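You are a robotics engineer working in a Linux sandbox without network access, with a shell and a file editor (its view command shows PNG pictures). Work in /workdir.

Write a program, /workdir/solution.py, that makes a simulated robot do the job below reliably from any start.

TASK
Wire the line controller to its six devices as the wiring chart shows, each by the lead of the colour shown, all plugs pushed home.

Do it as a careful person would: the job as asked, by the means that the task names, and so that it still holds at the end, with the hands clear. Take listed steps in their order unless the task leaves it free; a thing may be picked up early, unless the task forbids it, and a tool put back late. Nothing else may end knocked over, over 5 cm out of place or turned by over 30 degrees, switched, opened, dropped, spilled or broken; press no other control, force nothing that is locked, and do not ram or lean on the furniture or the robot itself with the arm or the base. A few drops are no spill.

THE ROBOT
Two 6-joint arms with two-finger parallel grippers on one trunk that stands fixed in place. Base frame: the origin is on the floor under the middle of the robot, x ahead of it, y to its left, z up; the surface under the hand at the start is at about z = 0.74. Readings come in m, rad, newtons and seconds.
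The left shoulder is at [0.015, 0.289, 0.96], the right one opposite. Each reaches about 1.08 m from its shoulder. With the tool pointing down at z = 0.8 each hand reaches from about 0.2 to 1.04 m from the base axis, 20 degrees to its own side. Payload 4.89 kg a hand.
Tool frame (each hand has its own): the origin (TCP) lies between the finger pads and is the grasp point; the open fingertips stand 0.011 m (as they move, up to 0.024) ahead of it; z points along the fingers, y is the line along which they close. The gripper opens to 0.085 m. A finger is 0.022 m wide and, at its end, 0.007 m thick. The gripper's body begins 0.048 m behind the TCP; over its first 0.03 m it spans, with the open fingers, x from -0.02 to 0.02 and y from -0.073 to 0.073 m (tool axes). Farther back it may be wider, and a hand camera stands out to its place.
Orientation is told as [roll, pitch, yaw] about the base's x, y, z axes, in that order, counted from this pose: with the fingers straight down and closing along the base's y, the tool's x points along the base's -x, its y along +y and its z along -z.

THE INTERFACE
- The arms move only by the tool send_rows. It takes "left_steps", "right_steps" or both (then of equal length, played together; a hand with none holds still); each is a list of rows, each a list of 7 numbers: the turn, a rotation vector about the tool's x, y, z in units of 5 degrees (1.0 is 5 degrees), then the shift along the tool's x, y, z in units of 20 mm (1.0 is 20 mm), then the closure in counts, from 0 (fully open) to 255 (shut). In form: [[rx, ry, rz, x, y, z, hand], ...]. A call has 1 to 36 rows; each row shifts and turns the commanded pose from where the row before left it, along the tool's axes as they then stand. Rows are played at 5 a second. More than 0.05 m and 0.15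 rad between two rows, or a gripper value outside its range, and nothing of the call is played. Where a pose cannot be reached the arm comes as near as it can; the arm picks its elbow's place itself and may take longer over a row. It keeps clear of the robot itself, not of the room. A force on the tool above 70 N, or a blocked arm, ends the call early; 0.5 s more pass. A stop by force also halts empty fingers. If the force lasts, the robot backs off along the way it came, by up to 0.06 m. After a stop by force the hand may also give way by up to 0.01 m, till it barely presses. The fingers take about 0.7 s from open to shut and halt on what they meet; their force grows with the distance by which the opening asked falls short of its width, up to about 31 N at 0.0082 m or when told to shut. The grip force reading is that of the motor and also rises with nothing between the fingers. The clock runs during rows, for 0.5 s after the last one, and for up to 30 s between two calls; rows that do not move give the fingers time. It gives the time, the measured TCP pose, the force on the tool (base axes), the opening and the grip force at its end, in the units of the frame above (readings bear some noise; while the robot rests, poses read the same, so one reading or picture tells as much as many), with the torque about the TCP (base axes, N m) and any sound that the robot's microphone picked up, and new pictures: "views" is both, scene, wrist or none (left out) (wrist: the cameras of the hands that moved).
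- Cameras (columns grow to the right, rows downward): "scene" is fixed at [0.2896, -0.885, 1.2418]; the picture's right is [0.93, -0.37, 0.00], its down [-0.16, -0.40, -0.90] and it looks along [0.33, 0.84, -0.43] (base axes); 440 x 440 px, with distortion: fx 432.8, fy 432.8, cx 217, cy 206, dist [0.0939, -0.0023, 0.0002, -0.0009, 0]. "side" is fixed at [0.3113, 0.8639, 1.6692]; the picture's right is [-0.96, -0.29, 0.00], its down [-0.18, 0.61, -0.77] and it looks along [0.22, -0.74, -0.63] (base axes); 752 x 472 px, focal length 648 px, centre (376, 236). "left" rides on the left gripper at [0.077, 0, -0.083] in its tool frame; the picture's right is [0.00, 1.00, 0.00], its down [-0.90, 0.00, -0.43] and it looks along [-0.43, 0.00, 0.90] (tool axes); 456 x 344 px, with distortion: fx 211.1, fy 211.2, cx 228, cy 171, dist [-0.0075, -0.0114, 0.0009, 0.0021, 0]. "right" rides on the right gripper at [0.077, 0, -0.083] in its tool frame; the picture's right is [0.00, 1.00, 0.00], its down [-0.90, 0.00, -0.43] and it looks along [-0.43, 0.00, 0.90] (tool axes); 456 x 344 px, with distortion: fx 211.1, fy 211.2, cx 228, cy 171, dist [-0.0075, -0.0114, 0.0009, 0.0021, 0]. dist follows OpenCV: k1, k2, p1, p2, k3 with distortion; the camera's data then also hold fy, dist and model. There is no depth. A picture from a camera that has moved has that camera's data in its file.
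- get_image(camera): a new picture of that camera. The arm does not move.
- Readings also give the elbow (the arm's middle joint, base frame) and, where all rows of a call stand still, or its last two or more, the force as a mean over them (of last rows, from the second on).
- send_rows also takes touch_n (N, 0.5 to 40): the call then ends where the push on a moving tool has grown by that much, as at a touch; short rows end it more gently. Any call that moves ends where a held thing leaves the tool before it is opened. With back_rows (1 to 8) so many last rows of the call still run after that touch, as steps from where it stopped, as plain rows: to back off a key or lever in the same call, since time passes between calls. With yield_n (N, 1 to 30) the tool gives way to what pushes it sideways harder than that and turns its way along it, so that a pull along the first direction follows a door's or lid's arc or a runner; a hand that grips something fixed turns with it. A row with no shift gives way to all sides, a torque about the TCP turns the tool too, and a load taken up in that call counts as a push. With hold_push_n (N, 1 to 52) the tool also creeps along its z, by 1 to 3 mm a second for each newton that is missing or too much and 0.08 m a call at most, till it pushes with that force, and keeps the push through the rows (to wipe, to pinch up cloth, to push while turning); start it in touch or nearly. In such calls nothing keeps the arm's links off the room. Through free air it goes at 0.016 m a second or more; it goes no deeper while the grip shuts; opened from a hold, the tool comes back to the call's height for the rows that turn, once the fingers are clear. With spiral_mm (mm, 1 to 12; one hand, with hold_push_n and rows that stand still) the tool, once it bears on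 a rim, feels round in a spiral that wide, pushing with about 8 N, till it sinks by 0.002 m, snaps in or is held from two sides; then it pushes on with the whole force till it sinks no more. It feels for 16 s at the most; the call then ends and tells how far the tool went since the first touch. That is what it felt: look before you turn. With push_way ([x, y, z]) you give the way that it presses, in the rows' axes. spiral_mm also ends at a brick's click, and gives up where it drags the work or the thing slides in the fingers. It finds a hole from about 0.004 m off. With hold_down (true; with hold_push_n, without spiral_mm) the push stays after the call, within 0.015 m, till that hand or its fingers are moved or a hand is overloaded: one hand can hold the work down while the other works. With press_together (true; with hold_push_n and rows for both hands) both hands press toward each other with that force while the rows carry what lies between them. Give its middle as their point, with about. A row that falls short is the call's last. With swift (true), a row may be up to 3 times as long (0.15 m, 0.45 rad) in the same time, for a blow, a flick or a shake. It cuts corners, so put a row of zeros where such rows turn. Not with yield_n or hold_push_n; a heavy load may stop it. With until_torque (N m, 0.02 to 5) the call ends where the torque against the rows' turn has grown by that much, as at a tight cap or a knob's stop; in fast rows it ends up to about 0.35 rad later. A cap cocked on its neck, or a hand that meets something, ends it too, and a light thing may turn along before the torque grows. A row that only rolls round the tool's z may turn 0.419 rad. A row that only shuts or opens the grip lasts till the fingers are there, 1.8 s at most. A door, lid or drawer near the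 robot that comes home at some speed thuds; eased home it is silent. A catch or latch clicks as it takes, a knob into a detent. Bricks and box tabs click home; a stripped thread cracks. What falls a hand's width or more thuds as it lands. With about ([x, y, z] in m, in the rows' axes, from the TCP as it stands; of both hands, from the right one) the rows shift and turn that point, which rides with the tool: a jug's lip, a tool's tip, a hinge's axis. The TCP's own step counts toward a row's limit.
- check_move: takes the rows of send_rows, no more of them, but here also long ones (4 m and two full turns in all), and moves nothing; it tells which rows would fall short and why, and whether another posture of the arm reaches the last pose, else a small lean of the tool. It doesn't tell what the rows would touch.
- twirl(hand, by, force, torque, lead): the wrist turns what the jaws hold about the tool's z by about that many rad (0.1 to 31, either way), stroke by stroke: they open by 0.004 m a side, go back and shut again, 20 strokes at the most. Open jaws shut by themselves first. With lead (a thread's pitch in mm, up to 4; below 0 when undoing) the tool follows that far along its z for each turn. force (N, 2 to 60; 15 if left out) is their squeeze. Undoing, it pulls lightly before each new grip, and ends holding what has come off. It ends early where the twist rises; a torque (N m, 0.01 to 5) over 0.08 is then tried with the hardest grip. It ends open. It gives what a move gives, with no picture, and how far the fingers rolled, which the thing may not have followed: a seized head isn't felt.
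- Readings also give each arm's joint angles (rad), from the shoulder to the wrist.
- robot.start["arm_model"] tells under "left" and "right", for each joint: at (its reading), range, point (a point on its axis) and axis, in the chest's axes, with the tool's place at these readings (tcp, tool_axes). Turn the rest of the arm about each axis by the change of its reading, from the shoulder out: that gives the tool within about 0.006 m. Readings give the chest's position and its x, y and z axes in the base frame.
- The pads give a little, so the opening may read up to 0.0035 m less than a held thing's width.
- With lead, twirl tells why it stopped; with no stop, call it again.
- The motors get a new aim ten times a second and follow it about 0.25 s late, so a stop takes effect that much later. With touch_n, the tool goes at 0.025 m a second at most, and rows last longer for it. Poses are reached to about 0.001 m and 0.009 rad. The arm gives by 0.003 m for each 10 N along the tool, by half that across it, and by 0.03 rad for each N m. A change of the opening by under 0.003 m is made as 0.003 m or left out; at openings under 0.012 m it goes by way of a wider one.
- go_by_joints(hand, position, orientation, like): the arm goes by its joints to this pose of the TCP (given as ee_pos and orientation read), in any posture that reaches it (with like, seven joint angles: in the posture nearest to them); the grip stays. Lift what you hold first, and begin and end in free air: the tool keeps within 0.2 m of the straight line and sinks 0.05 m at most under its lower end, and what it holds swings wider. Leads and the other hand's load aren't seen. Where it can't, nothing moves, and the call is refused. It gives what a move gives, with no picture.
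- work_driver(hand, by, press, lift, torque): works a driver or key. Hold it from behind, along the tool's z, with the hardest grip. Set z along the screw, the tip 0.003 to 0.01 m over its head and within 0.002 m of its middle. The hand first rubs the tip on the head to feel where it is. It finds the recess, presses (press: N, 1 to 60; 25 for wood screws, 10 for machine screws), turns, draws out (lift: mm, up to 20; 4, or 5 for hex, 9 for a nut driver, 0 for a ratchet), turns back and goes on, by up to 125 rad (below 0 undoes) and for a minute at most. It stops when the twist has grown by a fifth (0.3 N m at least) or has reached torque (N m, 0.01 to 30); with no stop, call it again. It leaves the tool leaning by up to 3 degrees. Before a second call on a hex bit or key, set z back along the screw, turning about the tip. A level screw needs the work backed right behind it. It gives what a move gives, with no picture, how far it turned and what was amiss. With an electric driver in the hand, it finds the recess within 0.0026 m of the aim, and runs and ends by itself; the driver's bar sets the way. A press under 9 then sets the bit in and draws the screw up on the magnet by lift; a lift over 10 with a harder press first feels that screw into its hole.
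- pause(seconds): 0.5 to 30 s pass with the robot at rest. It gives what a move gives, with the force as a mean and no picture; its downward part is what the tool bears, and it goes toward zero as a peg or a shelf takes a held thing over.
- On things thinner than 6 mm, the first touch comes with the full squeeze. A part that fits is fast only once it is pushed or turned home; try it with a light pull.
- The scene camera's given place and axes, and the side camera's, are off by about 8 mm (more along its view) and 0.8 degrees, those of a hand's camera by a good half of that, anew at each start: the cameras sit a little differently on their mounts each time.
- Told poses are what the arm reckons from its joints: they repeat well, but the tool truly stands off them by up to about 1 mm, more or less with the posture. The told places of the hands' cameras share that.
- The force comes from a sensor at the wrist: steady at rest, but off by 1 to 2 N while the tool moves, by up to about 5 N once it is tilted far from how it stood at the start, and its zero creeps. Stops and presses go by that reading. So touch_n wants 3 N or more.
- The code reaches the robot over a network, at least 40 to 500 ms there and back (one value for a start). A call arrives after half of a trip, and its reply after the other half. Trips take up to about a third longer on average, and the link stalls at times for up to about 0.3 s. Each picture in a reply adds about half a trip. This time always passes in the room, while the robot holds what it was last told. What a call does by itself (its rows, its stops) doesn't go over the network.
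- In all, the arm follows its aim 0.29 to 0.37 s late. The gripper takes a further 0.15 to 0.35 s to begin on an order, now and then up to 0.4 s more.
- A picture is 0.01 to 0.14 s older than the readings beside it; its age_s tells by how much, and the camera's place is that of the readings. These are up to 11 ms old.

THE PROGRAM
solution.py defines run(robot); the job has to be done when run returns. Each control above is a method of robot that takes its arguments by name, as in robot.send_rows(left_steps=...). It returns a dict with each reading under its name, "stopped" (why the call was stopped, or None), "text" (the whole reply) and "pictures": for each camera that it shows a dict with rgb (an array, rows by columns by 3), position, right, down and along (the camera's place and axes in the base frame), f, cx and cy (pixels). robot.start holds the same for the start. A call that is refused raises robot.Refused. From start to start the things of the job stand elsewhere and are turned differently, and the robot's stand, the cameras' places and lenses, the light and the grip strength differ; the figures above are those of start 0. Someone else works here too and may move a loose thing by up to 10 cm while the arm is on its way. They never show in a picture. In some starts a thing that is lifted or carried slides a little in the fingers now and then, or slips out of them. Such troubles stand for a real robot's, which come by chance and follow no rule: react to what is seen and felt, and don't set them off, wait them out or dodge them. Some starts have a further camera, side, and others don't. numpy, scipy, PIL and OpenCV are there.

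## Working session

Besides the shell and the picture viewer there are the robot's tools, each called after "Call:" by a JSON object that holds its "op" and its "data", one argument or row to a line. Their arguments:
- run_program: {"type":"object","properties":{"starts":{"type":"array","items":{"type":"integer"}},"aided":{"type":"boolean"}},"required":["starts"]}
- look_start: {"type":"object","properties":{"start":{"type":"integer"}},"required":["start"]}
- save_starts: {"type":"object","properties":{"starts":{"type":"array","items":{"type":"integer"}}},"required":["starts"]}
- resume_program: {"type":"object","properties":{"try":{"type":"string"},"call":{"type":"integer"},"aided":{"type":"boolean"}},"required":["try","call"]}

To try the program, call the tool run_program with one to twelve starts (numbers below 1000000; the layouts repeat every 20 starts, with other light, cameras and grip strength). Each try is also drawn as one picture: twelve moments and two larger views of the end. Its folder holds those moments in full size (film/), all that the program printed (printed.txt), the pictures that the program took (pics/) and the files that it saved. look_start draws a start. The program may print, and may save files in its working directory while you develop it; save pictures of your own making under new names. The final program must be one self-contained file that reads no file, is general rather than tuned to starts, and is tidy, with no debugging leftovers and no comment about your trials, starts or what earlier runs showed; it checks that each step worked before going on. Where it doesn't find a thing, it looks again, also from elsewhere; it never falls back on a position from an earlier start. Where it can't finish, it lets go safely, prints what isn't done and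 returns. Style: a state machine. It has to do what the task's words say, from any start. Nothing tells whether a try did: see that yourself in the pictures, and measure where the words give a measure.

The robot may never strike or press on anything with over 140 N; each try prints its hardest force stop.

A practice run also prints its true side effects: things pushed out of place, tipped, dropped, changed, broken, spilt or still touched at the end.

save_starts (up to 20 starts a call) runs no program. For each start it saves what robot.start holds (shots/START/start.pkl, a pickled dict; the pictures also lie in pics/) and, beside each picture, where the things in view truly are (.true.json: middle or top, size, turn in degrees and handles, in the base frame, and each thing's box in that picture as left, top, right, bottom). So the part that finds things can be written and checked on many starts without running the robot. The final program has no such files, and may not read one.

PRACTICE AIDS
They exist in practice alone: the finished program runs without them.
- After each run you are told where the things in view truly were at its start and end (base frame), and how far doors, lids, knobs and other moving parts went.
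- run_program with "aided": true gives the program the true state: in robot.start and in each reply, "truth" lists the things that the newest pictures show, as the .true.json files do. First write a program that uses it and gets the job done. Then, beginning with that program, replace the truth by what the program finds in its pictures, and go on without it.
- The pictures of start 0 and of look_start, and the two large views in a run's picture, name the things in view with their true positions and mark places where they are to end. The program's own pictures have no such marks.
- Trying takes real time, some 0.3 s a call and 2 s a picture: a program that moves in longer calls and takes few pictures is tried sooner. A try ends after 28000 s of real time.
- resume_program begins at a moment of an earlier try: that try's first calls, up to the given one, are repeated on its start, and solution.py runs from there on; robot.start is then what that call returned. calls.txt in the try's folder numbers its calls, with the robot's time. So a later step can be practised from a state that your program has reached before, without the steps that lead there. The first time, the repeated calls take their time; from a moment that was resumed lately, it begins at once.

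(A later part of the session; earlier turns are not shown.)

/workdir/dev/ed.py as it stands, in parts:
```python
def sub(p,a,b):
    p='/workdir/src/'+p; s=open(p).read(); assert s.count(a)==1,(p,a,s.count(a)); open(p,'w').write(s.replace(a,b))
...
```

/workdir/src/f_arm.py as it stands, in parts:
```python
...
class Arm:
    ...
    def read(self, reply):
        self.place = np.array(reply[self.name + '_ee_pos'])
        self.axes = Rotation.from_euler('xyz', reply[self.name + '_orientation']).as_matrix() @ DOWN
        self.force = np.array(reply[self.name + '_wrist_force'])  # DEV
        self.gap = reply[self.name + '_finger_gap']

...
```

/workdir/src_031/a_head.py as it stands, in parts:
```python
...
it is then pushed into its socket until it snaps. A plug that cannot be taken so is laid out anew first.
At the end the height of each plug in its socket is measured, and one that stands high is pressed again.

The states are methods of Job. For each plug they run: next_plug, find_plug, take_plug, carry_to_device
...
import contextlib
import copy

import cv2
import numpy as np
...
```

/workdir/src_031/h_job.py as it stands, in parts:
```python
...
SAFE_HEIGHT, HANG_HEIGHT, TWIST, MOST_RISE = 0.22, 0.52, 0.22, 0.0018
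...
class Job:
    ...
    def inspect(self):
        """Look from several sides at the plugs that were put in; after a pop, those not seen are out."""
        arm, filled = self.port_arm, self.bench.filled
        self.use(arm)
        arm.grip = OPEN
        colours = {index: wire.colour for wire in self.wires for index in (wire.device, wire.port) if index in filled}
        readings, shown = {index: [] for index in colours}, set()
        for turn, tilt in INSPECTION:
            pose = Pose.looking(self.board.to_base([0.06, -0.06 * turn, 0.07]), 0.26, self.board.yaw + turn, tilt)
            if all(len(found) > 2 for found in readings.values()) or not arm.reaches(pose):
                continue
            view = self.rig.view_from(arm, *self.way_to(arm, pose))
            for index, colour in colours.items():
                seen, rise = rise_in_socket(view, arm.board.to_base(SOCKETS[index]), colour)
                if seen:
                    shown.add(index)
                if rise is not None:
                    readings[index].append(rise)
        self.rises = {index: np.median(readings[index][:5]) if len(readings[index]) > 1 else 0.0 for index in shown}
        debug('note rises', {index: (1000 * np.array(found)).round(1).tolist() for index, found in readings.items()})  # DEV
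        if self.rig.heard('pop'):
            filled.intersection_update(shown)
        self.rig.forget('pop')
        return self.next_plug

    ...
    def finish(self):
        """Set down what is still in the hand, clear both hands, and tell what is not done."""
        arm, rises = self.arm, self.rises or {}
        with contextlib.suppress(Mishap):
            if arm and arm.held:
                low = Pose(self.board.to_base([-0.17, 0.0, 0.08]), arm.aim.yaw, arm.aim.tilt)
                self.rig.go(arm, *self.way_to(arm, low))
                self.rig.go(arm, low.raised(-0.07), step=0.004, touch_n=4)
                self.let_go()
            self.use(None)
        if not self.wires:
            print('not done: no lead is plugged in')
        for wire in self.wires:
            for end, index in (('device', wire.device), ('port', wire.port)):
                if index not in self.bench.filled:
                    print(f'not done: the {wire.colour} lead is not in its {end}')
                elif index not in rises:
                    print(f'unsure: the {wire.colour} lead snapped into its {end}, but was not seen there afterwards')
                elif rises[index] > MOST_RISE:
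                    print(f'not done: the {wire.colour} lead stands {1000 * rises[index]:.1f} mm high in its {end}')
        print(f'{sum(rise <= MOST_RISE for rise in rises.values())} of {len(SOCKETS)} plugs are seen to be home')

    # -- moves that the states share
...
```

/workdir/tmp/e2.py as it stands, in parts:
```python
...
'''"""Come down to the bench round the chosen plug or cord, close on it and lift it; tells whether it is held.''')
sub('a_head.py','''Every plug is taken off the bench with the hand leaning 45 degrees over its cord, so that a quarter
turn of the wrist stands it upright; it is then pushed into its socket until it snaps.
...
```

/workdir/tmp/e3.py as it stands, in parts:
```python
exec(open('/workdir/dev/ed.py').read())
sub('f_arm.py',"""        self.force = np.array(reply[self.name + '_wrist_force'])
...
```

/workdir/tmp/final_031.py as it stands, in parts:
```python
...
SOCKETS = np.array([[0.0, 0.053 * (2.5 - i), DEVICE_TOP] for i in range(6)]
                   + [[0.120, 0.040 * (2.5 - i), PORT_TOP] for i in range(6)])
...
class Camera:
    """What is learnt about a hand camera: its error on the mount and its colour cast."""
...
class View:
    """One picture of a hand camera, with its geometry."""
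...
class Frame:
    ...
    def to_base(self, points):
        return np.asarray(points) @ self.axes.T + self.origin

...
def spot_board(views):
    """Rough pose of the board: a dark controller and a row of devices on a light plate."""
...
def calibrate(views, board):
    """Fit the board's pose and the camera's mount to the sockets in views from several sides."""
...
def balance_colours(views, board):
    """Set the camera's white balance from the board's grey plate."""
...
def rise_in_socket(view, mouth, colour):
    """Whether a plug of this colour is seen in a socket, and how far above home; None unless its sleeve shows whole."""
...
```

Call:
{"op": "run_program", "data": {
  "starts": [400,401,402,403,404,405,406,407,408,409,410,411]
}}

```text
start 400: the program ran to its end; ended at 1111 s after 573 calls; force stops 0; side effects: none; picture: runs/031_start400/film.png
truly, at the start (base frame, m): red lead middle [0.868, 0.185, 0.743]; red plug middle [0.759, 0.222, 0.746], turned -101.0 degrees; red plug middle [0.753, 0.191, 0.746], turned -101.0 degrees; white lead middle [0.793, -0.413, 0.743]; white plug middle [0.681, -0.404, 0.746], turned -89.0 degrees; white plug middle [0.68, -0.424, 0.746], turned -92.0 degrees; blue lead middle [0.623, -0.052, 0.767]; blue plug middle [0.515, -0.037, 0.746], turned -88.0 degrees; blue plug middle [0.516, -0.068, 0.746], turned -88.0 degrees; yellow lead middle [0.621, -0.422, 0.743]; yellow plug middle [0.519, -0.37, 0.746], turned -84.0 degrees; yellow plug middle [0.522, -0.402, 0.746], turned -84.0 degrees; purple lead middle [0.799, 0.102, 0.743]; purple plug middle [0.691, 0.139, 0.746], turned -101.0 degrees; purple plug middle [0.685, 0.107, 0.746], turned -101.0 degrees; orange lead middle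 [0.716, -0.364, 0.743]
truly, at the end (base frame, m): red lead middle [0.797, -0.074, 0.813]; red plug middle [0.799, -0.035, 0.802], turned -78.0 degrees; red plug middle [0.679, -0.108, 0.788], turned -66.0 degrees; white lead middle [0.768, 0.007, 0.841]; white plug middle [0.799, -0.075, 0.802], turned -41.0 degrees; white plug middle [0.679, -0.002, 0.788], turned -85.0 degrees; blue lead middle [0.766, -0.124, 0.814]; blue plug middle [0.679, -0.215, 0.788], turned -64.0 degrees; blue plug middle [0.799, -0.115, 0.802], turned 36.0 degrees; yellow lead middle [0.741, -0.07, 0.823]; yellow plug middle [0.799, -0.155, 0.802], turned 173.0 degrees; yellow plug middle [0.679, -0.055, 0.788], turned -64.0 degrees; purple lead middle [0.751, -0.184, 0.819]; purple plug middle [0.679, -0.267, 0.788], turned -46.0 degrees; purple plug middle [0.799, -0.195, 0.802], turned 48.0 degrees; orange lead middle [0.762, -0.156, 0.833]
chart: port 1 red to device 3, port 2 white to device 1, port 3 blue to device 5, port 4 yellow to device 2, port 5 purple to device 6, port 6 orange to device 4
12 of 12 plugs are seen to be home

start 401: the program ran to its end; ended at 1179 s after 522 calls; force stops 0; side effects: none; picture: runs/031_start401/film.png
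truly, at the start (base frame, m): red lead middle [0.602, 0.252, 0.743]; red plug middle [0.499, 0.247, 0.746], turned -103.0 degrees; red plug middle [0.492, 0.216, 0.746], turned -103.0 degrees; white lead middle [0.66, -0.179, 0.743]; white plug middle [0.547, -0.162, 0.746], turned -90.0 degrees; white plug middle [0.546, -0.194, 0.746], turned -90.0 degrees; blue lead middle [0.747, 0.218, 0.743]; blue plug middle [0.634, 0.237, 0.746], turned -92.0 degrees; blue plug middle [0.633, 0.205, 0.746], turned -92.0 degrees; yellow lead middle [0.846, -0.413, 0.743]; yellow plug middle [0.734, -0.39, 0.746], turned -94.0 degrees; yellow plug middle [0.732, -0.422, 0.746], turned -94.0 degrees; purple lead middle [0.83, 0.272, 0.743]; purple plug middle [0.734, 0.303, 0.746], turned -124.0 degrees; purple plug middle [0.716, 0.277, 0.746], turned -124.0 degrees; orange lead middle [0.612, -0.162, 0.746]
truly, at the end (base frame, m): red lead middle [0.755, 0.058, 0.819]; red plug middle [0.679, 0.042, 0.788], turned -133.0 degrees; red plug middle [0.799, 0.115, 0.802], turned -170.0 degrees; white lead middle [0.775, 0.15, 0.803]; white plug middle [0.679, 0.148, 0.788], turned -114.0 degrees; white plug middle [0.799, 0.075, 0.802], turned 61.0 degrees; blue lead middle [0.771, 0.02, 0.824]; blue plug middle [0.679, -0.064, 0.788], turned -118.0 degrees; blue plug middle [0.799, 0.035, 0.802], turned 67.0 degrees; yellow lead middle [0.77, 0.083, 0.841]; yellow plug middle [0.799, -0.005, 0.802], turned -44.0 degrees; yellow plug middle [0.679, 0.095, 0.788], turned -76.0 degrees; purple lead middle [0.769, -0.098, 0.795]; purple plug middle [0.799, -0.045, 0.802], turned -173.0 degrees; purple plug middle [0.679, -0.117, 0.788], turned -100.0 degrees; orange lead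 middle [0.729, -0.087, 0.844]
chart: port 1 red to device 3, port 2 white to device 1, port 3 blue to device 5, port 4 yellow to device 2, port 5 purple to device 6, port 6 orange to device 4
12 of 12 plugs are seen to be home

start 402: the program ran to its end; ended at 975 s after 500 calls; force stops 0; side effects: none; picture: runs/031_start402/film.png
truly, at the start (base frame, m): red lead middle [0.528, 0.233, 0.743]; red plug middle [0.416, 0.207, 0.746], turned -69.0 degrees; red plug middle [0.428, 0.177, 0.746], turned -69.0 degrees; white lead middle [0.531, -0.234, 0.764]; white plug middle [0.425, -0.238, 0.746], turned -82.0 degrees; white plug middle [0.429, -0.271, 0.746], turned -82.0 degrees; blue lead middle [0.545, 0.044, 0.775]; blue plug middle [0.445, 0.075, 0.746], turned -95.0 degrees; blue plug middle [0.443, 0.043, 0.746], turned -95.0 degrees; yellow lead middle [0.726, -0.404, 0.743]; yellow plug middle [0.616, -0.436, 0.746], turned -66.0 degrees; yellow plug middle [0.629, -0.465, 0.746], turned -66.0 degrees; purple lead middle [0.622, 0.122, 0.743]; purple plug middle [0.512, 0.155, 0.746], turned -99.0 degrees; purple plug middle [0.508, 0.123, 0.746], turned -99.0 degrees; orange lead middle [0.694, -0.293, 0.743]
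truly, at the end (base frame, m): red lead middle [0.634, 0.03, 0.82]; red plug middle [0.699, 0.015, 0.802], turned 172.0 degrees; red plug middle [0.579, -0.058, 0.788], turned -133.0 degrees; white lead middle [0.663, 0.055, 0.835]; white plug middle [0.699, -0.025, 0.802], turned -114.0 degrees; white plug middle [0.579, 0.048, 0.788], turned -80.0 degrees; blue lead middle [0.68, -0.132, 0.809]; blue plug middle [0.579, -0.164, 0.788], turned -98.0 degrees; blue plug middle [0.699, -0.065, 0.802], turned 66.0 degrees; yellow lead middle [0.667, -0.011, 0.843]; yellow plug middle [0.699, -0.104, 0.802], turned -46.0 degrees; yellow plug middle [0.579, -0.005, 0.788], turned -83.0 degrees; purple lead middle [0.679, -0.172, 0.815]; purple plug middle [0.579, -0.217, 0.788], turned -115.0 degrees; purple plug middle [0.699, -0.145, 0.802], turned 142.0 degrees; orange lead middle [0.659, -0.107, 0.828]
chart: port 1 red to device 3, port 2 white to device 1, port 3 blue to device 5, port 4 yellow to device 2, port 5 purple to device 6, port 6 orange to device 4
12 of 12 plugs are seen to be home

start 403: the program ran to its end; ended at 1082 s after 515 calls; force stops 0; side effects: none; picture: runs/031_start403/film.png
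truly, at the start (base frame, m): red lead middle [0.659, 0.11, 0.743]; red plug middle [0.545, 0.115, 0.746], turned -85.0 degrees; red plug middle [0.548, 0.084, 0.746], turned -85.0 degrees; white lead middle [0.587, -0.321, 0.746]; white plug middle [0.491, -0.261, 0.746], turned -84.0 degrees; white plug middle [0.495, -0.293, 0.746], turned -84.0 degrees; blue lead middle [0.617, 0.039, 0.743]; blue plug middle [0.532, 0.023, 0.746], turned -117.0 degrees; blue plug middle [0.518, -0.005, 0.746], turned -117.0 degrees; yellow lead middle [0.765, -0.476, 0.743]; yellow plug middle [0.652, -0.462, 0.746], turned -89.0 degrees; yellow plug middle [0.652, -0.494, 0.746], turned -89.0 degrees; purple lead middle [0.716, 0.209, 0.743]; purple plug middle [0.602, 0.195, 0.746], turned -75.0 degrees; purple plug middle [0.61, 0.164, 0.746], turned -75.0 degrees; orange lead middle [0.695, -0.336, 0.743]
truly, at the end (base frame, m): red lead middle [0.751, -0.027, 0.8]; red plug middle [0.679, -0.108, 0.788], turned -118.0 degrees; red plug middle [0.799, -0.035, 0.802], turned 12.0 degrees; white lead middle [0.752, 0.003, 0.828]; white plug middle [0.799, -0.075, 0.802], turned -110.0 degrees; white plug middle [0.679, -0.002, 0.788], turned -65.0 degrees; blue lead middle [0.737, -0.154, 0.81]; blue plug middle [0.679, -0.214, 0.788], turned -100.0 degrees; blue plug middle [0.799, -0.115, 0.802], turned 176.0 degrees; yellow lead middle [0.761, -0.066, 0.842]; yellow plug middle [0.8, -0.155, 0.802], turned -95.0 degrees; yellow plug middle [0.679, -0.056, 0.788], turned -64.0 degrees; purple lead middle [0.761, -0.219, 0.813]; purple plug middle [0.679, -0.267, 0.788], turned -97.0 degrees; purple plug middle [0.799, -0.195, 0.802], turned 136.0 degrees; orange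 lead middle [0.765, -0.154, 0.839]
chart: port 1 red to device 3, port 2 white to device 1, port 3 blue to device 5, port 4 yellow to device 2, port 5 purple to device 6, port 6 orange to device 4
12 of 12 plugs are seen to be home

start 404: the program ran to its end; ended at 1061 s after 524 calls; force stops 0; side effects: none; picture: runs/031_start404/film.png
truly, at the start (base frame, m): red lead middle [0.551, 0.165, 0.743]; red plug middle [0.46, 0.157, 0.746], turned -118.0 degrees; red plug middle [0.445, 0.129, 0.746], turned -118.0 degrees; white lead middle [0.758, -0.324, 0.743]; white plug middle [0.644, -0.331, 0.746], turned -79.0 degrees; white plug middle [0.65, -0.363, 0.746], turned -79.0 degrees; blue lead middle [0.57, 0.074, 0.766]; blue plug middle [0.473, 0.026, 0.746], turned -51.0 degrees; blue plug middle [0.493, 0.001, 0.746], turned -51.0 degrees; yellow lead middle [0.788, -0.422, 0.743]; yellow plug middle [0.677, -0.398, 0.746], turned -94.0 degrees; yellow plug middle [0.674, -0.43, 0.746], turned -94.0 degrees; purple lead middle [0.643, 0.114, 0.743]; purple plug middle [0.53, 0.133, 0.746], turned -92.0 degrees; purple plug middle [0.529, 0.102, 0.746], turned -92.0 degrees; orange lead middle [0.568, -0.283, 0.744]
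truly, at the end (base frame, m): red lead middle [0.678, 0.017, 0.806]; red plug middle [0.749, 0.015, 0.802], turned 26.0 degrees; red plug middle [0.629, -0.058, 0.788], turned -175.0 degrees; white lead middle [0.725, 0.052, 0.817]; white plug middle [0.749, -0.025, 0.802], turned -98.0 degrees; white plug middle [0.629, 0.048, 0.788], turned -60.0 degrees; blue lead middle [0.699, -0.137, 0.815]; blue plug middle [0.749, -0.065, 0.802], turned -114.0 degrees; blue plug middle [0.629, -0.164, 0.788], turned -116.0 degrees; yellow lead middle [0.719, -0.02, 0.836]; yellow plug middle [0.749, -0.105, 0.802], turned -76.0 degrees; yellow plug middle [0.629, -0.006, 0.788], turned -81.0 degrees; purple lead middle [0.727, -0.161, 0.818]; purple plug middle [0.629, -0.217, 0.788], turned -46.0 degrees; purple plug middle [0.749, -0.145, 0.802], turned -169.0 degrees; orange lead middle [0.72, -0.11, 0.846]
chart: port 1 red to device 3, port 2 white to device 1, port 3 blue to device 5, port 4 yellow to device 2, port 5 purple to device 6, port 6 orange to device 4
12 of 12 plugs are seen to be home

start 405: the program ran to its end; ended at 1165 s after 571 calls; force stops 0; side effects: none; picture: runs/031_start405/film.png
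truly, at the start (base frame, m): red lead middle [0.799, 0.311, 0.743]; red plug middle [0.696, 0.259, 0.746], turned -55.0 degrees; red plug middle [0.715, 0.233, 0.746], turned -55.0 degrees; white lead middle [0.638, -0.281, 0.743]; white plug middle [0.523, -0.29, 0.746], turned -57.0 degrees; white plug middle [0.54, -0.317, 0.746], turned -57.0 degrees; blue lead middle [0.6, 0.064, 0.765]; blue plug middle [0.5, 0.019, 0.746], turned -54.0 degrees; blue plug middle [0.519, -0.007, 0.746], turned -54.0 degrees; yellow lead middle [0.657, -0.373, 0.743]; yellow plug middle [0.546, -0.403, 0.746], turned -67.0 degrees; yellow plug middle [0.559, -0.432, 0.746], turned -67.0 degrees; purple lead middle [0.701, 0.106, 0.743]; purple plug middle [0.6, 0.144, 0.746], turned -116.0 degrees; purple plug middle [0.586, 0.115, 0.746], turned -116.0 degrees; orange lead middle [0.584, -0.203, 0.746]
truly, at the end (base frame, m): red lead middle [0.765, 0.017, 0.802]; red plug middle [0.679, -0.058, 0.788], turned -129.0 degrees; red plug middle [0.799, 0.015, 0.802], turned -22.0 degrees; white lead middle [0.706, 0.012, 0.806]; white plug middle [0.679, 0.048, 0.788], turned -103.0 degrees; white plug middle [0.799, -0.025, 0.802], turned 173.0 degrees; blue lead middle [0.768, -0.078, 0.813]; blue plug middle [0.679, -0.164, 0.788], turned -10.0 degrees; blue plug middle [0.799, -0.065, 0.802], turned 76.0 degrees; yellow lead middle [0.778, -0.032, 0.826]; yellow plug middle [0.679, -0.006, 0.788], turned -80.0 degrees; yellow plug middle [0.8, -0.105, 0.802], turned 172.0 degrees; purple lead middle [0.77, -0.195, 0.817]; purple plug middle [0.679, -0.217, 0.788], turned -97.0 degrees; purple plug middle [0.799, -0.145, 0.802], turned 119.0 degrees; orange lead middle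 [0.707, -0.153, 0.811]
chart: port 1 red to device 3, port 2 white to device 1, port 3 blue to device 5, port 4 yellow to device 2, port 5 purple to device 6, port 6 orange to device 4
12 of 12 plugs are seen to be home

start 406: the program ran to its end; ended at 1118 s after 507 calls; force stops 0; side effects: none; picture: runs/031_start406/film.png
truly, at the start (base frame, m): red lead middle [0.525, 0.247, 0.743]; red plug middle [0.412, 0.269, 0.746], turned -93.0 degrees; red plug middle [0.411, 0.237, 0.746], turned -92.0 degrees; white lead middle [0.532, -0.172, 0.743]; white plug middle [0.416, -0.183, 0.746], turned -57.0 degrees; white plug middle [0.433, -0.21, 0.746], turned -57.0 degrees; blue lead middle [0.563, 0.196, 0.745]; blue plug middle [0.455, 0.187, 0.746], turned 96.0 degrees; blue plug middle [0.452, 0.159, 0.746], turned 116.0 degrees; yellow lead middle [0.583, -0.339, 0.743]; yellow plug middle [0.474, -0.305, 0.746], turned -99.0 degrees; yellow plug middle [0.469, -0.336, 0.746], turned -99.0 degrees; purple lead middle [0.589, 0.343, 0.743]; purple plug middle [0.476, 0.326, 0.746], turned -74.0 degrees; purple plug middle [0.484, 0.296, 0.746], turned -74.0 degrees; orange lead middle [0.744, -0.197, 0.743]
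truly, at the end (base frame, m): red lead middle [0.655, 0.121, 0.798]; red plug middle [0.579, 0.042, 0.788], turned -114.0 degrees; red plug middle [0.699, 0.115, 0.802], turned -9.0 degrees; white lead middle [0.682, 0.144, 0.812]; white plug middle [0.699, 0.075, 0.802], turned -79.0 degrees; white plug middle [0.579, 0.148, 0.788], turned -82.0 degrees; blue lead middle [0.632, 0.035, 0.806]; blue plug middle [0.699, 0.035, 0.802], turned -80.0 degrees; blue plug middle [0.579, -0.064, 0.788], turned -172.0 degrees; yellow lead middle [0.675, 0.074, 0.823]; yellow plug middle [0.579, 0.094, 0.788], turned -64.0 degrees; yellow plug middle [0.699, -0.005, 0.802], turned 137.0 degrees; purple lead middle [0.618, -0.068, 0.828]; purple plug middle [0.699, -0.045, 0.802], turned -169.0 degrees; purple plug middle [0.579, -0.118, 0.788], turned -98.0 degrees; orange lead middle [0.624, -0.018, 0.837]
chart: port 1 red to device 3, port 2 white to device 1, port 3 blue to device 5, port 4 yellow to device 2, port 5 purple to device 6, port 6 orange to device 4
12 of 12 plugs are seen to be home

start 407: the program ran to its end; ended at 1035 s after 489 calls; force stops 0; side effects: none; picture: runs/031_start407/film.png
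truly, at the start (base frame, m): red lead middle [0.601, 0.22, 0.743]; red plug middle [0.487, 0.233, 0.746], turned -89.0 degrees; red plug middle [0.488, 0.201, 0.746], turned -89.0 degrees; white lead middle [0.599, -0.248, 0.743]; white plug middle [0.494, -0.215, 0.746], turned -63.0 degrees; white plug middle [0.509, -0.244, 0.746], turned -63.0 degrees; blue lead middle [0.816, 0.168, 0.743]; blue plug middle [0.713, 0.193, 0.746], turned -66.0 degrees; blue plug middle [0.725, 0.164, 0.746], turned -66.0 degrees; yellow lead middle [0.818, -0.467, 0.743]; yellow plug middle [0.716, -0.432, 0.746], turned -115.0 degrees; yellow plug middle [0.702, -0.461, 0.746], turned -115.0 degrees; purple lead middle [0.711, 0.286, 0.743]; purple plug middle [0.6, 0.256, 0.746], turned -67.0 degrees; purple plug middle [0.613, 0.227, 0.746], turned -66.0 degrees; orange lead middle [0.586, -0.182, 0.744]
truly, at the end (base frame, m): red lead middle [0.78, 0.045, 0.812]; red plug middle [0.679, -0.008, 0.788], turned -115.0 degrees; red plug middle [0.799, 0.065, 0.802], turned 82.0 degrees; white lead middle [0.695, 0.037, 0.816]; white plug middle [0.799, 0.025, 0.802], turned 175.0 degrees; white plug middle [0.679, 0.098, 0.788], turned -69.0 degrees; blue lead middle [0.769, -0.064, 0.822]; blue plug middle [0.679, -0.114, 0.788], turned -115.0 degrees; blue plug middle [0.799, -0.015, 0.802], turned 12.0 degrees; yellow lead middle [0.777, 0.032, 0.843]; yellow plug middle [0.8, -0.055, 0.802], turned -74.0 degrees; yellow plug middle [0.679, 0.044, 0.788], turned -83.0 degrees; purple lead middle [0.77, -0.148, 0.817]; purple plug middle [0.679, -0.167, 0.788], turned -116.0 degrees; purple plug middle [0.799, -0.095, 0.802], turned 140.0 degrees; orange lead middle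 [0.706, -0.087, 0.852]
chart: port 1 red to device 3, port 2 white to device 1, port 3 blue to device 5, port 4 yellow to device 2, port 5 purple to device 6, port 6 orange to device 4
12 of 12 plugs are seen to be home

start 408: the program ran to its end; ended at 1156 s after 507 calls; force stops 0; side effects: none; picture: runs/031_start408/film.png
truly, at the start (base frame, m): red lead middle [0.549, 0.355, 0.743]; red plug middle [0.439, 0.323, 0.746], turned -66.0 degrees; red plug middle [0.452, 0.293, 0.746], turned -66.0 degrees; white lead middle [0.754, -0.25, 0.743]; white plug middle [0.64, -0.242, 0.746], turned -86.0 degrees; white plug middle [0.642, -0.274, 0.746], turned -86.0 degrees; blue lead middle [0.651, 0.234, 0.745]; blue plug middle [0.532, 0.237, 0.746], turned -87.0 degrees; blue plug middle [0.544, 0.214, 0.746], turned -86.0 degrees; yellow lead middle [0.567, -0.319, 0.743]; yellow plug middle [0.471, -0.256, 0.746], turned -115.0 degrees; yellow plug middle [0.457, -0.285, 0.746], turned -115.0 degrees; purple lead middle [0.555, 0.21, 0.743]; purple plug middle [0.441, 0.194, 0.746], turned -72.0 degrees; purple plug middle [0.453, 0.163, 0.746], turned -80.0 degrees; orange lead middle [0.541, -0.141, 0.744]
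truly, at the end (base frame, m): red lead middle [0.73, 0.095, 0.813]; red plug middle [0.629, 0.042, 0.788], turned -115.0 degrees; red plug middle [0.749, 0.116, 0.802], turned 81.0 degrees; white lead middle [0.725, 0.157, 0.823]; white plug middle [0.749, 0.075, 0.802], turned -98.0 degrees; white plug middle [0.629, 0.148, 0.788], turned -46.0 degrees; blue lead middle [0.717, -0.016, 0.814]; blue plug middle [0.629, -0.065, 0.788], turned -77.0 degrees; blue plug middle [0.749, 0.035, 0.802], turned 171.0 degrees; yellow lead middle [0.731, 0.046, 0.826]; yellow plug middle [0.63, 0.095, 0.789], turned -82.0 degrees; yellow plug middle [0.75, -0.005, 0.802], turned -131.0 degrees; purple lead middle [0.712, -0.066, 0.815]; purple plug middle [0.629, -0.117, 0.788], turned -116.0 degrees; purple plug middle [0.749, -0.046, 0.803], turned 141.0 degrees; orange lead middle [0.725, -0.062, 0.822]
chart: port 1 red to device 3, port 2 white to device 1, port 3 blue to device 5, port 4 yellow to device 2, port 5 purple to device 6, port 6 orange to device 4
12 of 12 plugs are seen to be home

start 409: the program ran to its end; ended at 998 s after 478 calls; force stops 0; side effects: none; picture: runs/031_start409/film.png
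truly, at the start (base frame, m): red lead middle [0.534, 0.297, 0.744]; red plug middle [0.427, 0.258, 0.746], turned -60.0 degrees; red plug middle [0.442, 0.23, 0.746], turned -60.0 degrees; white lead middle [0.626, -0.249, 0.743]; white plug middle [0.513, -0.233, 0.746], turned -90.0 degrees; white plug middle [0.513, -0.265, 0.746], turned -90.0 degrees; blue lead middle [0.591, 0.144, 0.761]; blue plug middle [0.488, 0.156, 0.746], turned -91.0 degrees; blue plug middle [0.487, 0.125, 0.746], turned -92.0 degrees; yellow lead middle [0.771, -0.422, 0.743]; yellow plug middle [0.666, -0.378, 0.746], turned -105.0 degrees; yellow plug middle [0.658, -0.409, 0.746], turned -105.0 degrees; purple lead middle [0.668, 0.366, 0.743]; purple plug middle [0.56, 0.327, 0.746], turned -62.0 degrees; purple plug middle [0.575, 0.299, 0.746], turned -62.0 degrees; orange lead middle [0.544, -0.143, 0.744]
truly, at the end (base frame, m): red lead middle [0.682, 0.125, 0.826]; red plug middle [0.749, 0.115, 0.802], turned -168.0 degrees; red plug middle [0.629, 0.042, 0.788], turned -134.0 degrees; white lead middle [0.723, 0.157, 0.827]; white plug middle [0.749, 0.075, 0.802], turned -115.0 degrees; white plug middle [0.629, 0.148, 0.788], turned -60.0 degrees; blue lead middle [0.724, -0.04, 0.806]; blue plug middle [0.629, -0.064, 0.788], turned 101.0 degrees; blue plug middle [0.749, 0.035, 0.802], turned 120.0 degrees; yellow lead middle [0.703, 0.085, 0.861]; yellow plug middle [0.629, 0.094, 0.788], turned -64.0 degrees; yellow plug middle [0.749, -0.005, 0.802], turned 136.0 degrees; purple lead middle [0.726, -0.059, 0.813]; purple plug middle [0.629, -0.117, 0.788], turned -117.0 degrees; purple plug middle [0.749, -0.045, 0.802], turned 84.0 degrees; orange lead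 middle [0.719, -0.053, 0.827]
chart: port 1 red to device 3, port 2 white to device 1, port 3 blue to device 5, port 4 yellow to device 2, port 5 purple to device 6, port 6 orange to device 4
12 of 12 plugs are seen to be home

start 410: the program ran to its end; ended at 1003 s after 478 calls; force stops 0; side effects: none; picture: runs/031_start410/film.png
truly, at the start (base frame, m): red lead middle [0.664, 0.296, 0.743]; red plug middle [0.556, 0.335, 0.746], turned -102.0 degrees; red plug middle [0.549, 0.304, 0.746], turned -102.0 degrees; white lead middle [0.593, -0.25, 0.744]; white plug middle [0.483, -0.28, 0.746], turned -62.0 degrees; white plug middle [0.498, -0.308, 0.746], turned -62.0 degrees; blue lead middle [0.567, 0.168, 0.745]; blue plug middle [0.503, 0.12, 0.746], turned -102.0 degrees; blue plug middle [0.496, 0.089, 0.746], turned -102.0 degrees; yellow lead middle [0.778, -0.442, 0.743]; yellow plug middle [0.693, -0.366, 0.746], turned -124.0 degrees; yellow plug middle [0.675, -0.393, 0.746], turned -124.0 degrees; purple lead middle [0.637, 0.23, 0.743]; purple plug middle [0.526, 0.258, 0.746], turned -96.0 degrees; purple plug middle [0.522, 0.226, 0.746], turned -96.0 degrees; orange lead middle [0.713, -0.263, 0.743]
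truly, at the end (base frame, m): red lead middle [0.708, 0.07, 0.799]; red plug middle [0.629, -0.008, 0.788], turned -124.0 degrees; red plug middle [0.749, 0.065, 0.802], turned -8.0 degrees; white lead middle [0.718, 0.102, 0.822]; white plug middle [0.749, 0.025, 0.802], turned -98.0 degrees; white plug middle [0.629, 0.098, 0.788], turned -65.0 degrees; blue lead middle [0.714, -0.019, 0.804]; blue plug middle [0.749, -0.015, 0.802], turned -168.0 degrees; blue plug middle [0.629, -0.114, 0.788], turned -46.0 degrees; yellow lead middle [0.72, 0.025, 0.845]; yellow plug middle [0.629, 0.044, 0.788], turned -78.0 degrees; yellow plug middle [0.749, -0.055, 0.802], turned 135.0 degrees; purple lead middle [0.727, -0.112, 0.813]; purple plug middle [0.629, -0.167, 0.788], turned -112.0 degrees; purple plug middle [0.749, -0.095, 0.802], turned 82.0 degrees; orange lead middle [0.717, -0.057, 0.83]
chart: port 1 red to device 3, port 2 white to device 1, port 3 blue to device 5, port 4 yellow to device 2, port 5 purple to device 6, port 6 orange to device 4
12 of 12 plugs are seen to be home

start 411: the program ran to its end; ended at 1185 s after 597 calls; force stops 0; side effects: none; picture: runs/031_start411/film.png
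truly, at the start (base frame, m): red lead middle [0.643, 0.162, 0.743]; red plug middle [0.542, 0.215, 0.746], turned -110.0 degrees; red plug middle [0.531, 0.185, 0.746], turned -110.0 degrees; white lead middle [0.605, -0.175, 0.774]; white plug middle [0.512, -0.222, 0.746], turned -60.0 degrees; white plug middle [0.527, -0.249, 0.746], turned -60.0 degrees; blue lead middle [0.623, -0.063, 0.774]; blue plug middle [0.546, 0.012, 0.746], turned -125.0 degrees; blue plug middle [0.528, -0.014, 0.746], turned -125.0 degrees; yellow lead middle [0.761, -0.367, 0.744]; yellow plug middle [0.654, -0.41, 0.746], turned -59.0 degrees; yellow plug middle [0.67, -0.436, 0.746], turned -60.0 degrees; purple lead middle [0.673, 0.116, 0.744]; purple plug middle [0.564, 0.139, 0.746], turned -102.0 degrees; purple plug middle [0.558, 0.108, 0.746], turned -102.0 degrees; orange lead middle [0.787, -0.345, 0.744]
truly, at the end (base frame, m): red lead middle [0.734, 0.036, 0.82]; red plug middle [0.799, 0.016, 0.803], turned 155.0 degrees; red plug middle [0.679, -0.058, 0.788], turned -133.0 degrees; white lead middle [0.708, 0.031, 0.822]; white plug middle [0.799, -0.025, 0.802], turned -29.0 degrees; white plug middle [0.679, 0.048, 0.788], turned -176.0 degrees; blue lead middle [0.783, -0.106, 0.818]; blue plug middle [0.8, -0.064, 0.802], turned 172.0 degrees; blue plug middle [0.679, -0.164, 0.788], turned -62.0 degrees; yellow lead middle [0.767, -0.011, 0.85]; yellow plug middle [0.799, -0.104, 0.802], turned -45.0 degrees; yellow plug middle [0.679, -0.005, 0.788], turned -64.0 degrees; purple lead middle [0.778, -0.17, 0.812]; purple plug middle [0.68, -0.217, 0.788], turned -98.0 degrees; purple plug middle [0.799, -0.145, 0.802], turned 118.0 degrees; orange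 lead middle [0.767, -0.104, 0.824]
chart: port 1 red to device 3, port 2 white to device 1, port 3 blue to device 5, port 4 yellow to device 2, port 5 purple to device 6, port 6 orange to device 4
12 of 12 plugs are seen to be home
```

```bash
cd /workdir; ls runs/031_start400 runs/031_start400/film; python - <<'E'
import glob,cv2,numpy as np
ims=[]
for s in range(400,412):
    fs=sorted((f for f in glob.glob(f'runs/031_start{s}/pics/*.png') if '/000_' not in f),key=lambda f:int(f.split('/')[-1].split('_')[0]))
    # first inspection picture = after last line_up
    calls=[l.split() for l in open(f'runs/031_start{s}/calls.txt') if l.split()[0].isdigit()]
    k=0
    for a,b in zip(calls[::-1][1:],calls[::-1][2:]):
        pass
    idx=[i for i,c in enumerate(calls) if 'get_image' in c]
    n=1
    while idx[-n]-idx[-n-1]<=3: n+=1
    im=cv2.imread(fs[-n]); im=cv2.resize(im[40:270,60:400],None,fx=1.45,fy=1.45,interpolation=cv2.INTER_CUBIC)
    cv2.putText(im,f'{s} n={n}',(4,16),0,.55,(255,0,255),2); ims.append(im)
cv2.imwrite('tmp/m.png',np.vstack([np.hstack(ims[i:i+3]) for i in range(0,12,3)]))
E
```

```text
runs/031_start400:
calls.txt
film
film.png
pics
printed.txt
solution.py

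runs/031_start400/film:
00_0s.png
01_40s.png
02_82s.png
03_123s.png
04_178s.png
05_251s.png
06_396s.png
07_547s.png
08_713s.png
09_836s.png
10_978s.png
11_1111s.png
```

View /workdir/tmp/m.png

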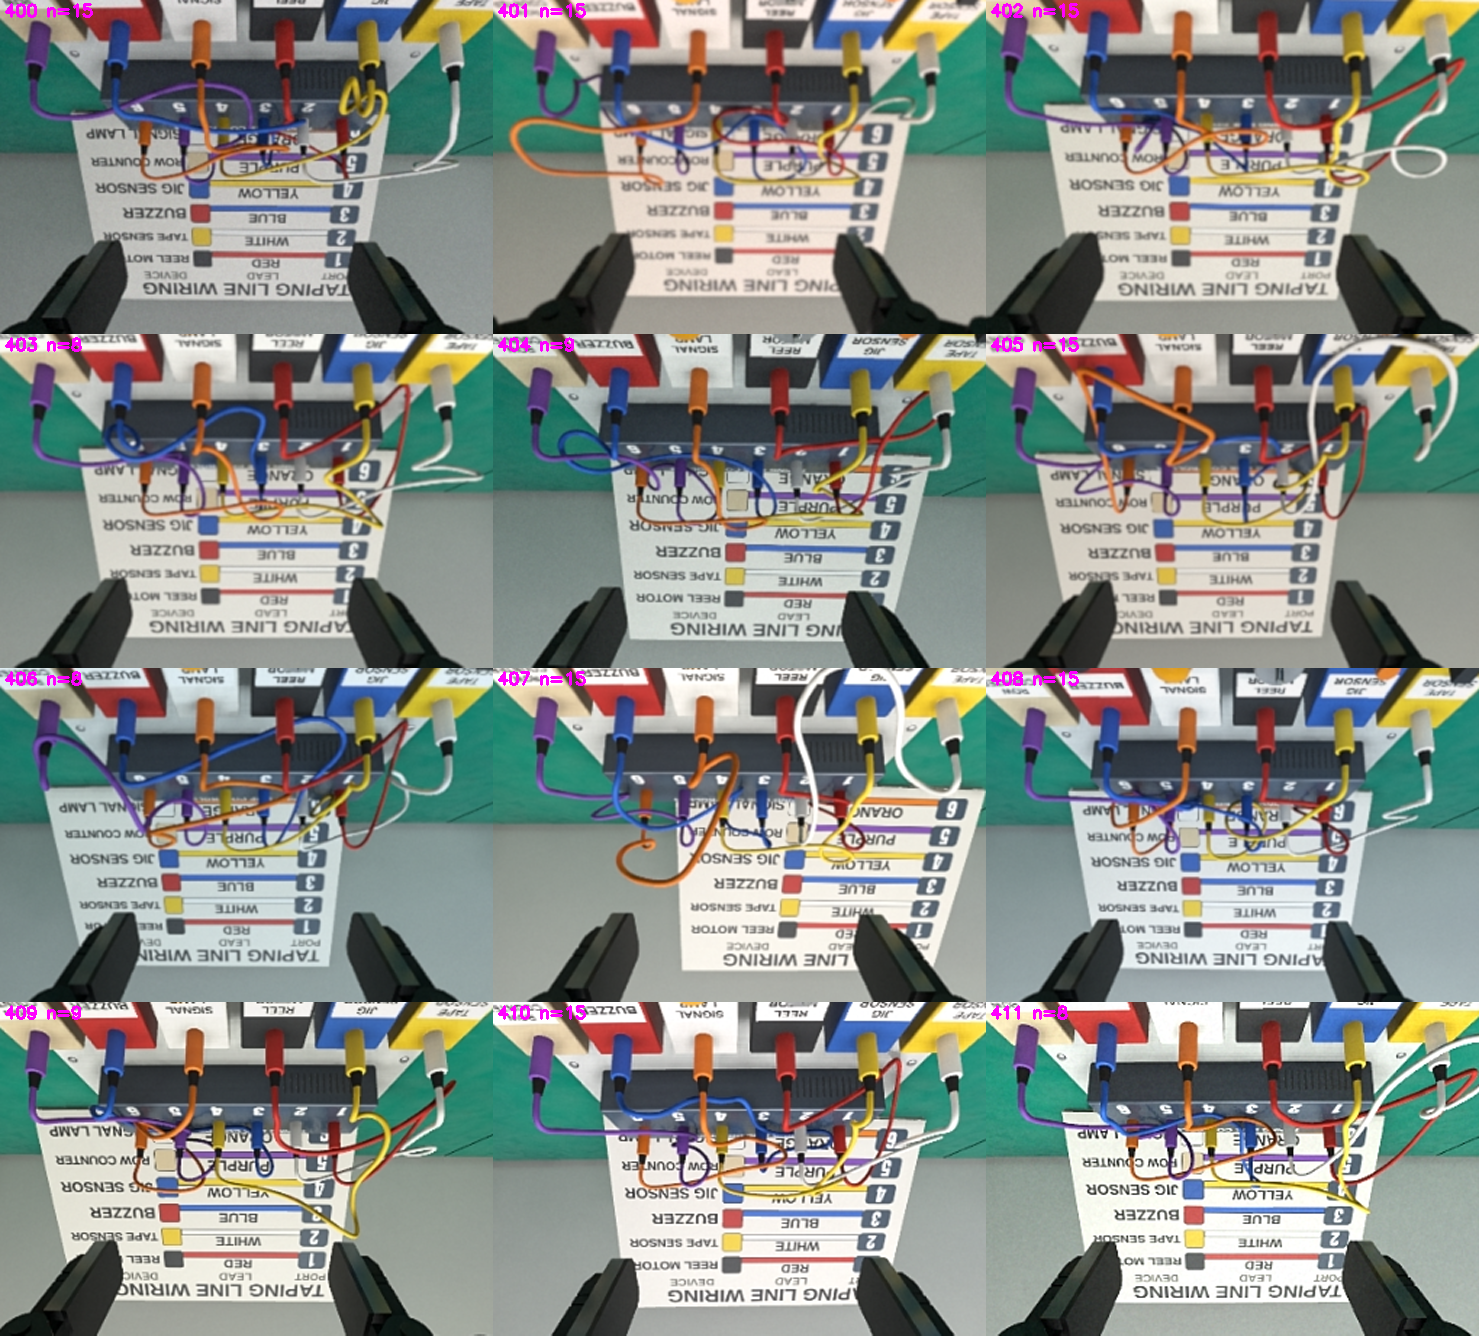

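```bash
cd /workdir; ls runs/031_start400/pics | head -30 | tr '\n' ' '; cat runs/031_start400/pics/$(ls runs/031_start400/pics | grep right.json | sed -n 3p); cat > dev/measure_final.py <<'E'
"measure_final.py RUN.. : redo calibration and rise measure from the saved pictures of a final-build run"
import sys,glob,json,cv2,numpy as np,importlib.util
spec=importlib.util.spec_from_file_location('S','/workdir/tmp/final_031.py'); S=importlib.util.module_from_spec(spec); spec.loader.exec_module(S)
def load(f,cam):
    j=json.load(open(f[:-4]+'.json')); j['rgb']=cv2.imread(f)[...,::-1]; return S.View(j,cam,0.085)
for run in sys.argv[1:]:
    fs=sorted((f for f in glob.glob(f'/workdir/runs/{run}/pics/*.png') if '/000_' not in f),key=lambda f:int(f.split('/')[-1].split('_')[0]))
    cl,cr=S.Camera(),S.Camera()
    board=S.spot_board([load(fs[0],cl),load(fs[1],cr)])
    k=2
    for cam,name in ((cl,'left'),(cr,'right')):
        views=[];b=None
        while b is None and name in fs[k].split('/')[-1]:
            views.append(load(fs[k],cam)); k+=1
            if len(views)>4: b=S.calibrate(views,board)
        board=b; S.balance_colours(views,board)
    for f in fs[k+2:k+8]:
        if 'right' in f.split('/')[-1]: load(f,cr).shade
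    calls=[l.split() for l in open(f'/workdir/runs/{run}/calls.txt') if l.split()[0].isdigit()]
    idx=[i for i,c in enumerate(calls) if 'get_image' in c]; n=1
    while idx[-n]-idx[-n-1]<=3: n+=1
    col=dict(zip([2,0,4,1,5,3,6,7,8,9,10,11],['red','white','blue','yellow','purple','orange']*2))
    R={i:[] for i in range(12)}
    for f in fs[-n:]:
        v=load(f,cr)
        for i in range(12):
            seen,r=S.rise_in_socket(v,board.to_base(S.SOCKETS[i]),col[i])
            if r is not None: R[i].append(r*1000)
    print(run,'n',n,'counts',[len(R[i]) for i in range(12)],'orange',[round(float(np.median(R[i])),1) if R[i] else None for i in (3,11)],
          'max',round(max(float(np.median(r)) for r in R.values() if r),1))
E
python dev/measure_final.py $(for s in $(seq 400 411); do echo 031_start$s; done); cat runs/031_start4*/printed.txt | grep -v "^chart" | sort | uniq -c
```

```text
000_left.json 000_left.png 000_right.json 000_right.png 000_scene.json 000_scene.png 000_side.json 000_side.png 002_left.json 002_left.png 003_right.json 003_right.png 007_left.json 007_left.png 010_left.json 010_left.png 012_left.json 012_left.png 015_left.json 015_left.png 017_left.json 017_left.png 021_right.json 021_right.png 024_right.json 024_right.png 026_right.json 026_right.png 029_right.json 029_right.png {"position": [0.7054, -0.179, 1.0417], "right": [0.7957, 0.6057, -0.0031], "down": [0.5476, -0.7172, 0.4312], "along": [0.2588, -0.3448, -0.9023], "f": 211.1, "cx": 228.0, "cy": 171.0, "fy": 211.2, "dist": [-0.0075, -0.0114, 0.0009, 0.0021, 0], "model": "radial", "age_s": 0.049}031_start400 n 15 counts [13, 11, 15, 14, 15, 15, 9, 2, 1, 0, 13, 7] orange [0.8, 0.4] max 2.4
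031_start401 n 15 counts [10, 12, 15, 11, 13, 13, 2, 3, 8, 0, 10, 2] orange [0.8, 1.2] max 1.4
031_start402 n 15 counts [11, 15, 15, 14, 15, 14, 9, 4, 1, 1, 10, 9] orange [0.5, 0.4] max 7.8
031_start403 n 8 counts [6, 8, 8, 8, 8, 8, 4, 3, 4, 3, 7, 6] orange [0.0, 0.3] max 1.2
031_start404 n 9 counts [8, 9, 9, 8, 9, 9, 5, 3, 6, 7, 7, 8] orange [-0.1, 0.1] max 0.2
031_start405 n 15 counts [13, 15, 15, 5, 15, 15, 9, 2, 15, 1, 0, 6] orange [1.0, 0.8] max 1.6
031_start406 n 8 counts [7, 8, 8, 7, 5, 5, 5, 4, 6, 3, 6, 5] orange [0.2, 0.0] max 1.0
031_start407 n 15 counts [15, 15, 10, 13, 15, 15, 8, 10, 13, 6, 2, 6] orange [0.0, 0.2] max 1.2
031_start408 n 15 counts [13, 15, 15, 15, 15, 15, 12, 2, 10, 5, 8, 7] orange [0.4, 1.2] max 1.4
031_start409 n 9 counts [9, 9, 9, 9, 9, 8, 7, 6, 8, 9, 3, 9] orange [0.0, 0.6] max 1.2
031_start410 n 15 counts [15, 15, 15, 15, 15, 15, 9, 10, 2, 12, 15, 15] orange [0.4, 0.8] max 1.0
031_start411 n 8 counts [7, 8, 8, 8, 8, 8, 4, 6, 3, 8, 4, 7] orange [0.2, 0.0] max 0.8
     12 12 of 12 plugs are seen to be home
```

View /workdir/runs/031_start411/film.png

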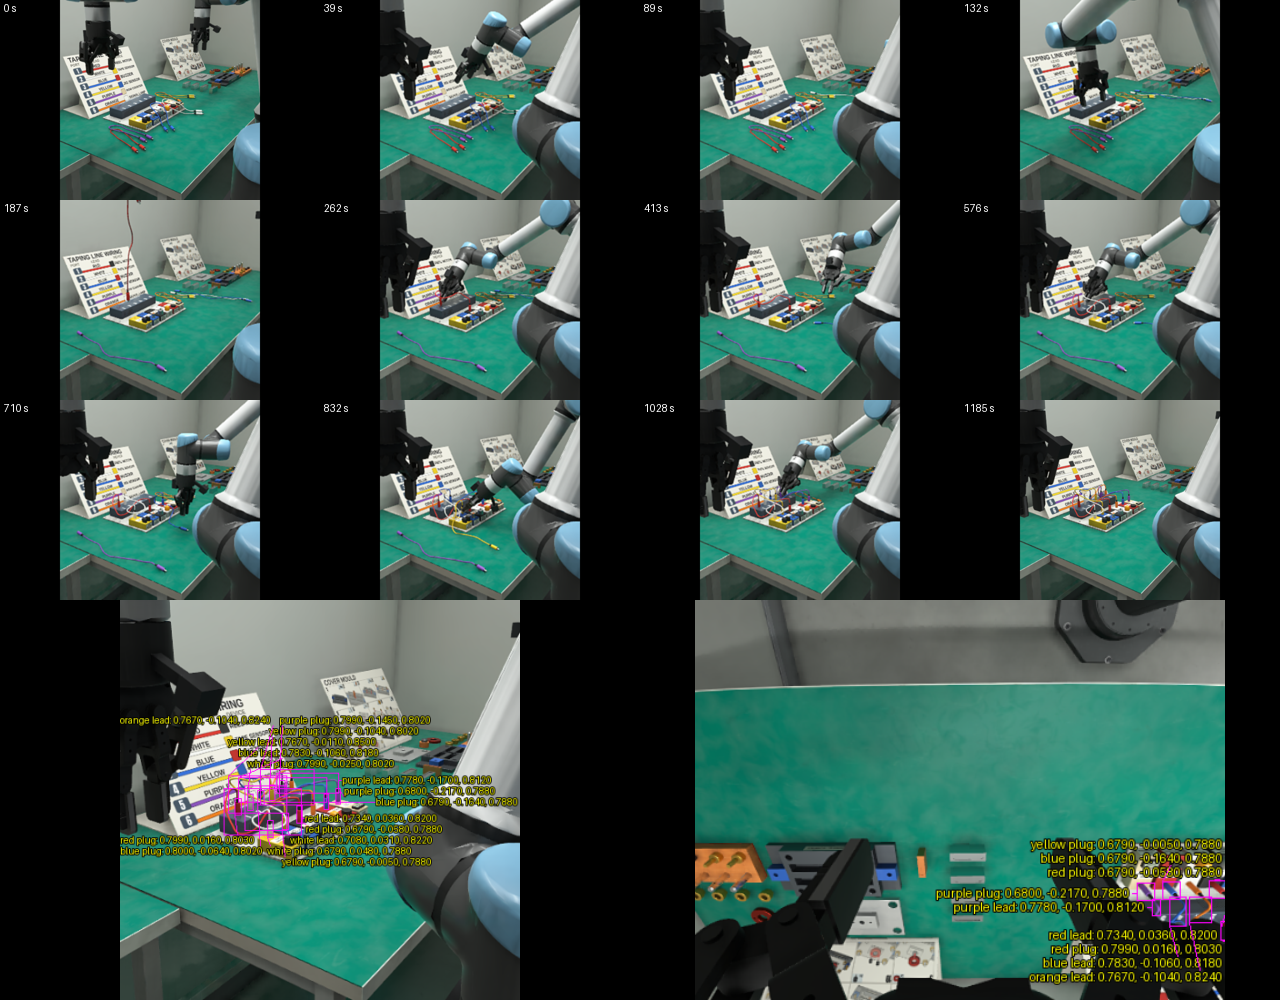

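```bash
cd /workdir; cat > tmp/e4.py <<'E'
exec(open('/workdir/dev/ed.py').read())
sub(H,"""        self.rises = {index: np.median(readings[index][:5]) if len(readings[index]) > 1 else 0.0 for index in shown}
""","""        self.rises = {index: median_low(readings[index][:5]) if len(readings[index]) > 1 else 0.0 for index in shown}
""")
sub('a_head.py',"""import copy
""","""import copy
from statistics import median_low
""")
sub(H,"""        print(f'{sum(rise <= MOST_RISE for rise in rises.values())} of {len(SOCKETS)} plugs are seen to be home')
""","""        home = sum(rise <= MOST_RISE for rise in rises.values())
        print(f'{home} of {len(SOCKETS)} plugs have snapped home and are seen in their sockets')
""")
sub('a_head.py',"""At the end the height of each plug in its socket is measured, and one that stands high is pressed again.
""","""At the end the plugs are looked over, and one that is seen to stand high in its socket is pressed again.
""")
E
python tmp/e4.py; python dev/build.py final; ls shots | wc -l
```

```text
1474 lines
20
```

Call:
{"op": "save_starts", "data": {
  "starts": [500,501,502,503,504,505,506,507,508,509,510,511,512,513,514,515,516,517,518,519]
}}

```text
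shots/500: start.pkl, pics/000_scene.true.json, pics/000_right.true.json, pics/000_left.true.json, pics/000_side.true.json
shots/501: start.pkl, pics/000_scene.true.json, pics/000_right.true.json, pics/000_left.true.json, pics/000_side.true.json
shots/502: start.pkl, pics/000_scene.true.json, pics/000_right.true.json, pics/000_left.true.json, pics/000_side.true.json
shots/503: start.pkl, pics/000_scene.true.json, pics/000_right.true.json, pics/000_left.true.json, pics/000_side.true.json
shots/504: start.pkl, pics/000_scene.true.json, pics/000_right.true.json, pics/000_left.true.json, pics/000_side.true.json
shots/505: start.pkl, pics/000_scene.true.json, pics/000_right.true.json, pics/000_left.true.json, pics/000_side.true.json
shots/506: start.pkl, pics/000_scene.true.json, pics/000_right.true.json, pics/000_left.true.json, pics/000_side.true.json
shots/507: start.pkl, pics/000_scene.true.json, pics/000_right.true.json, pics/000_left.true.json, pics/000_side.true.json
shots/508: start.pkl, pics/000_scene.true.json, pics/000_right.true.json, pics/000_left.true.json, pics/000_side.true.json
shots/509: start.pkl, pics/000_scene.true.json, pics/000_right.true.json, pics/000_left.true.json, pics/000_side.true.json
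shots/510: start.pkl, pics/000_scene.true.json, pics/000_right.true.json, pics/000_left.true.json, pics/000_side.true.json
shots/511: start.pkl, pics/000_scene.true.json, pics/000_right.true.json, pics/000_left.true.json, pics/000_side.true.json
shots/512: start.pkl, pics/000_scene.true.json, pics/000_right.true.json, pics/000_left.true.json, pics/000_side.true.json
shots/513: start.pkl, pics/000_scene.true.json, pics/000_right.true.json, pics/000_left.true.json, pics/000_side.true.json
shots/514: start.pkl, pics/000_scene.true.json, pics/000_right.true.json, pics/000_left.true.json, pics/000_side.true.json
shots/515: start.pkl, pics/000_scene.true.json, pics/000_right.true.json, pics/000_left.true.json, pics/000_side.true.json
shots/516: start.pkl, pics/000_scene.true.json, pics/000_right.true.json, pics/000_left.true.json, pics/000_side.true.json
shots/517: start.pkl, pics/000_scene.true.json, pics/000_right.true.json, pics/000_left.true.json, pics/000_side.true.json
shots/518: start.pkl, pics/000_scene.true.json, pics/000_right.true.json, pics/000_left.true.json, pics/000_side.true.json
shots/519: start.pkl, pics/000_scene.true.json, pics/000_right.true.json, pics/000_left.true.json, pics/000_side.true.json
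```

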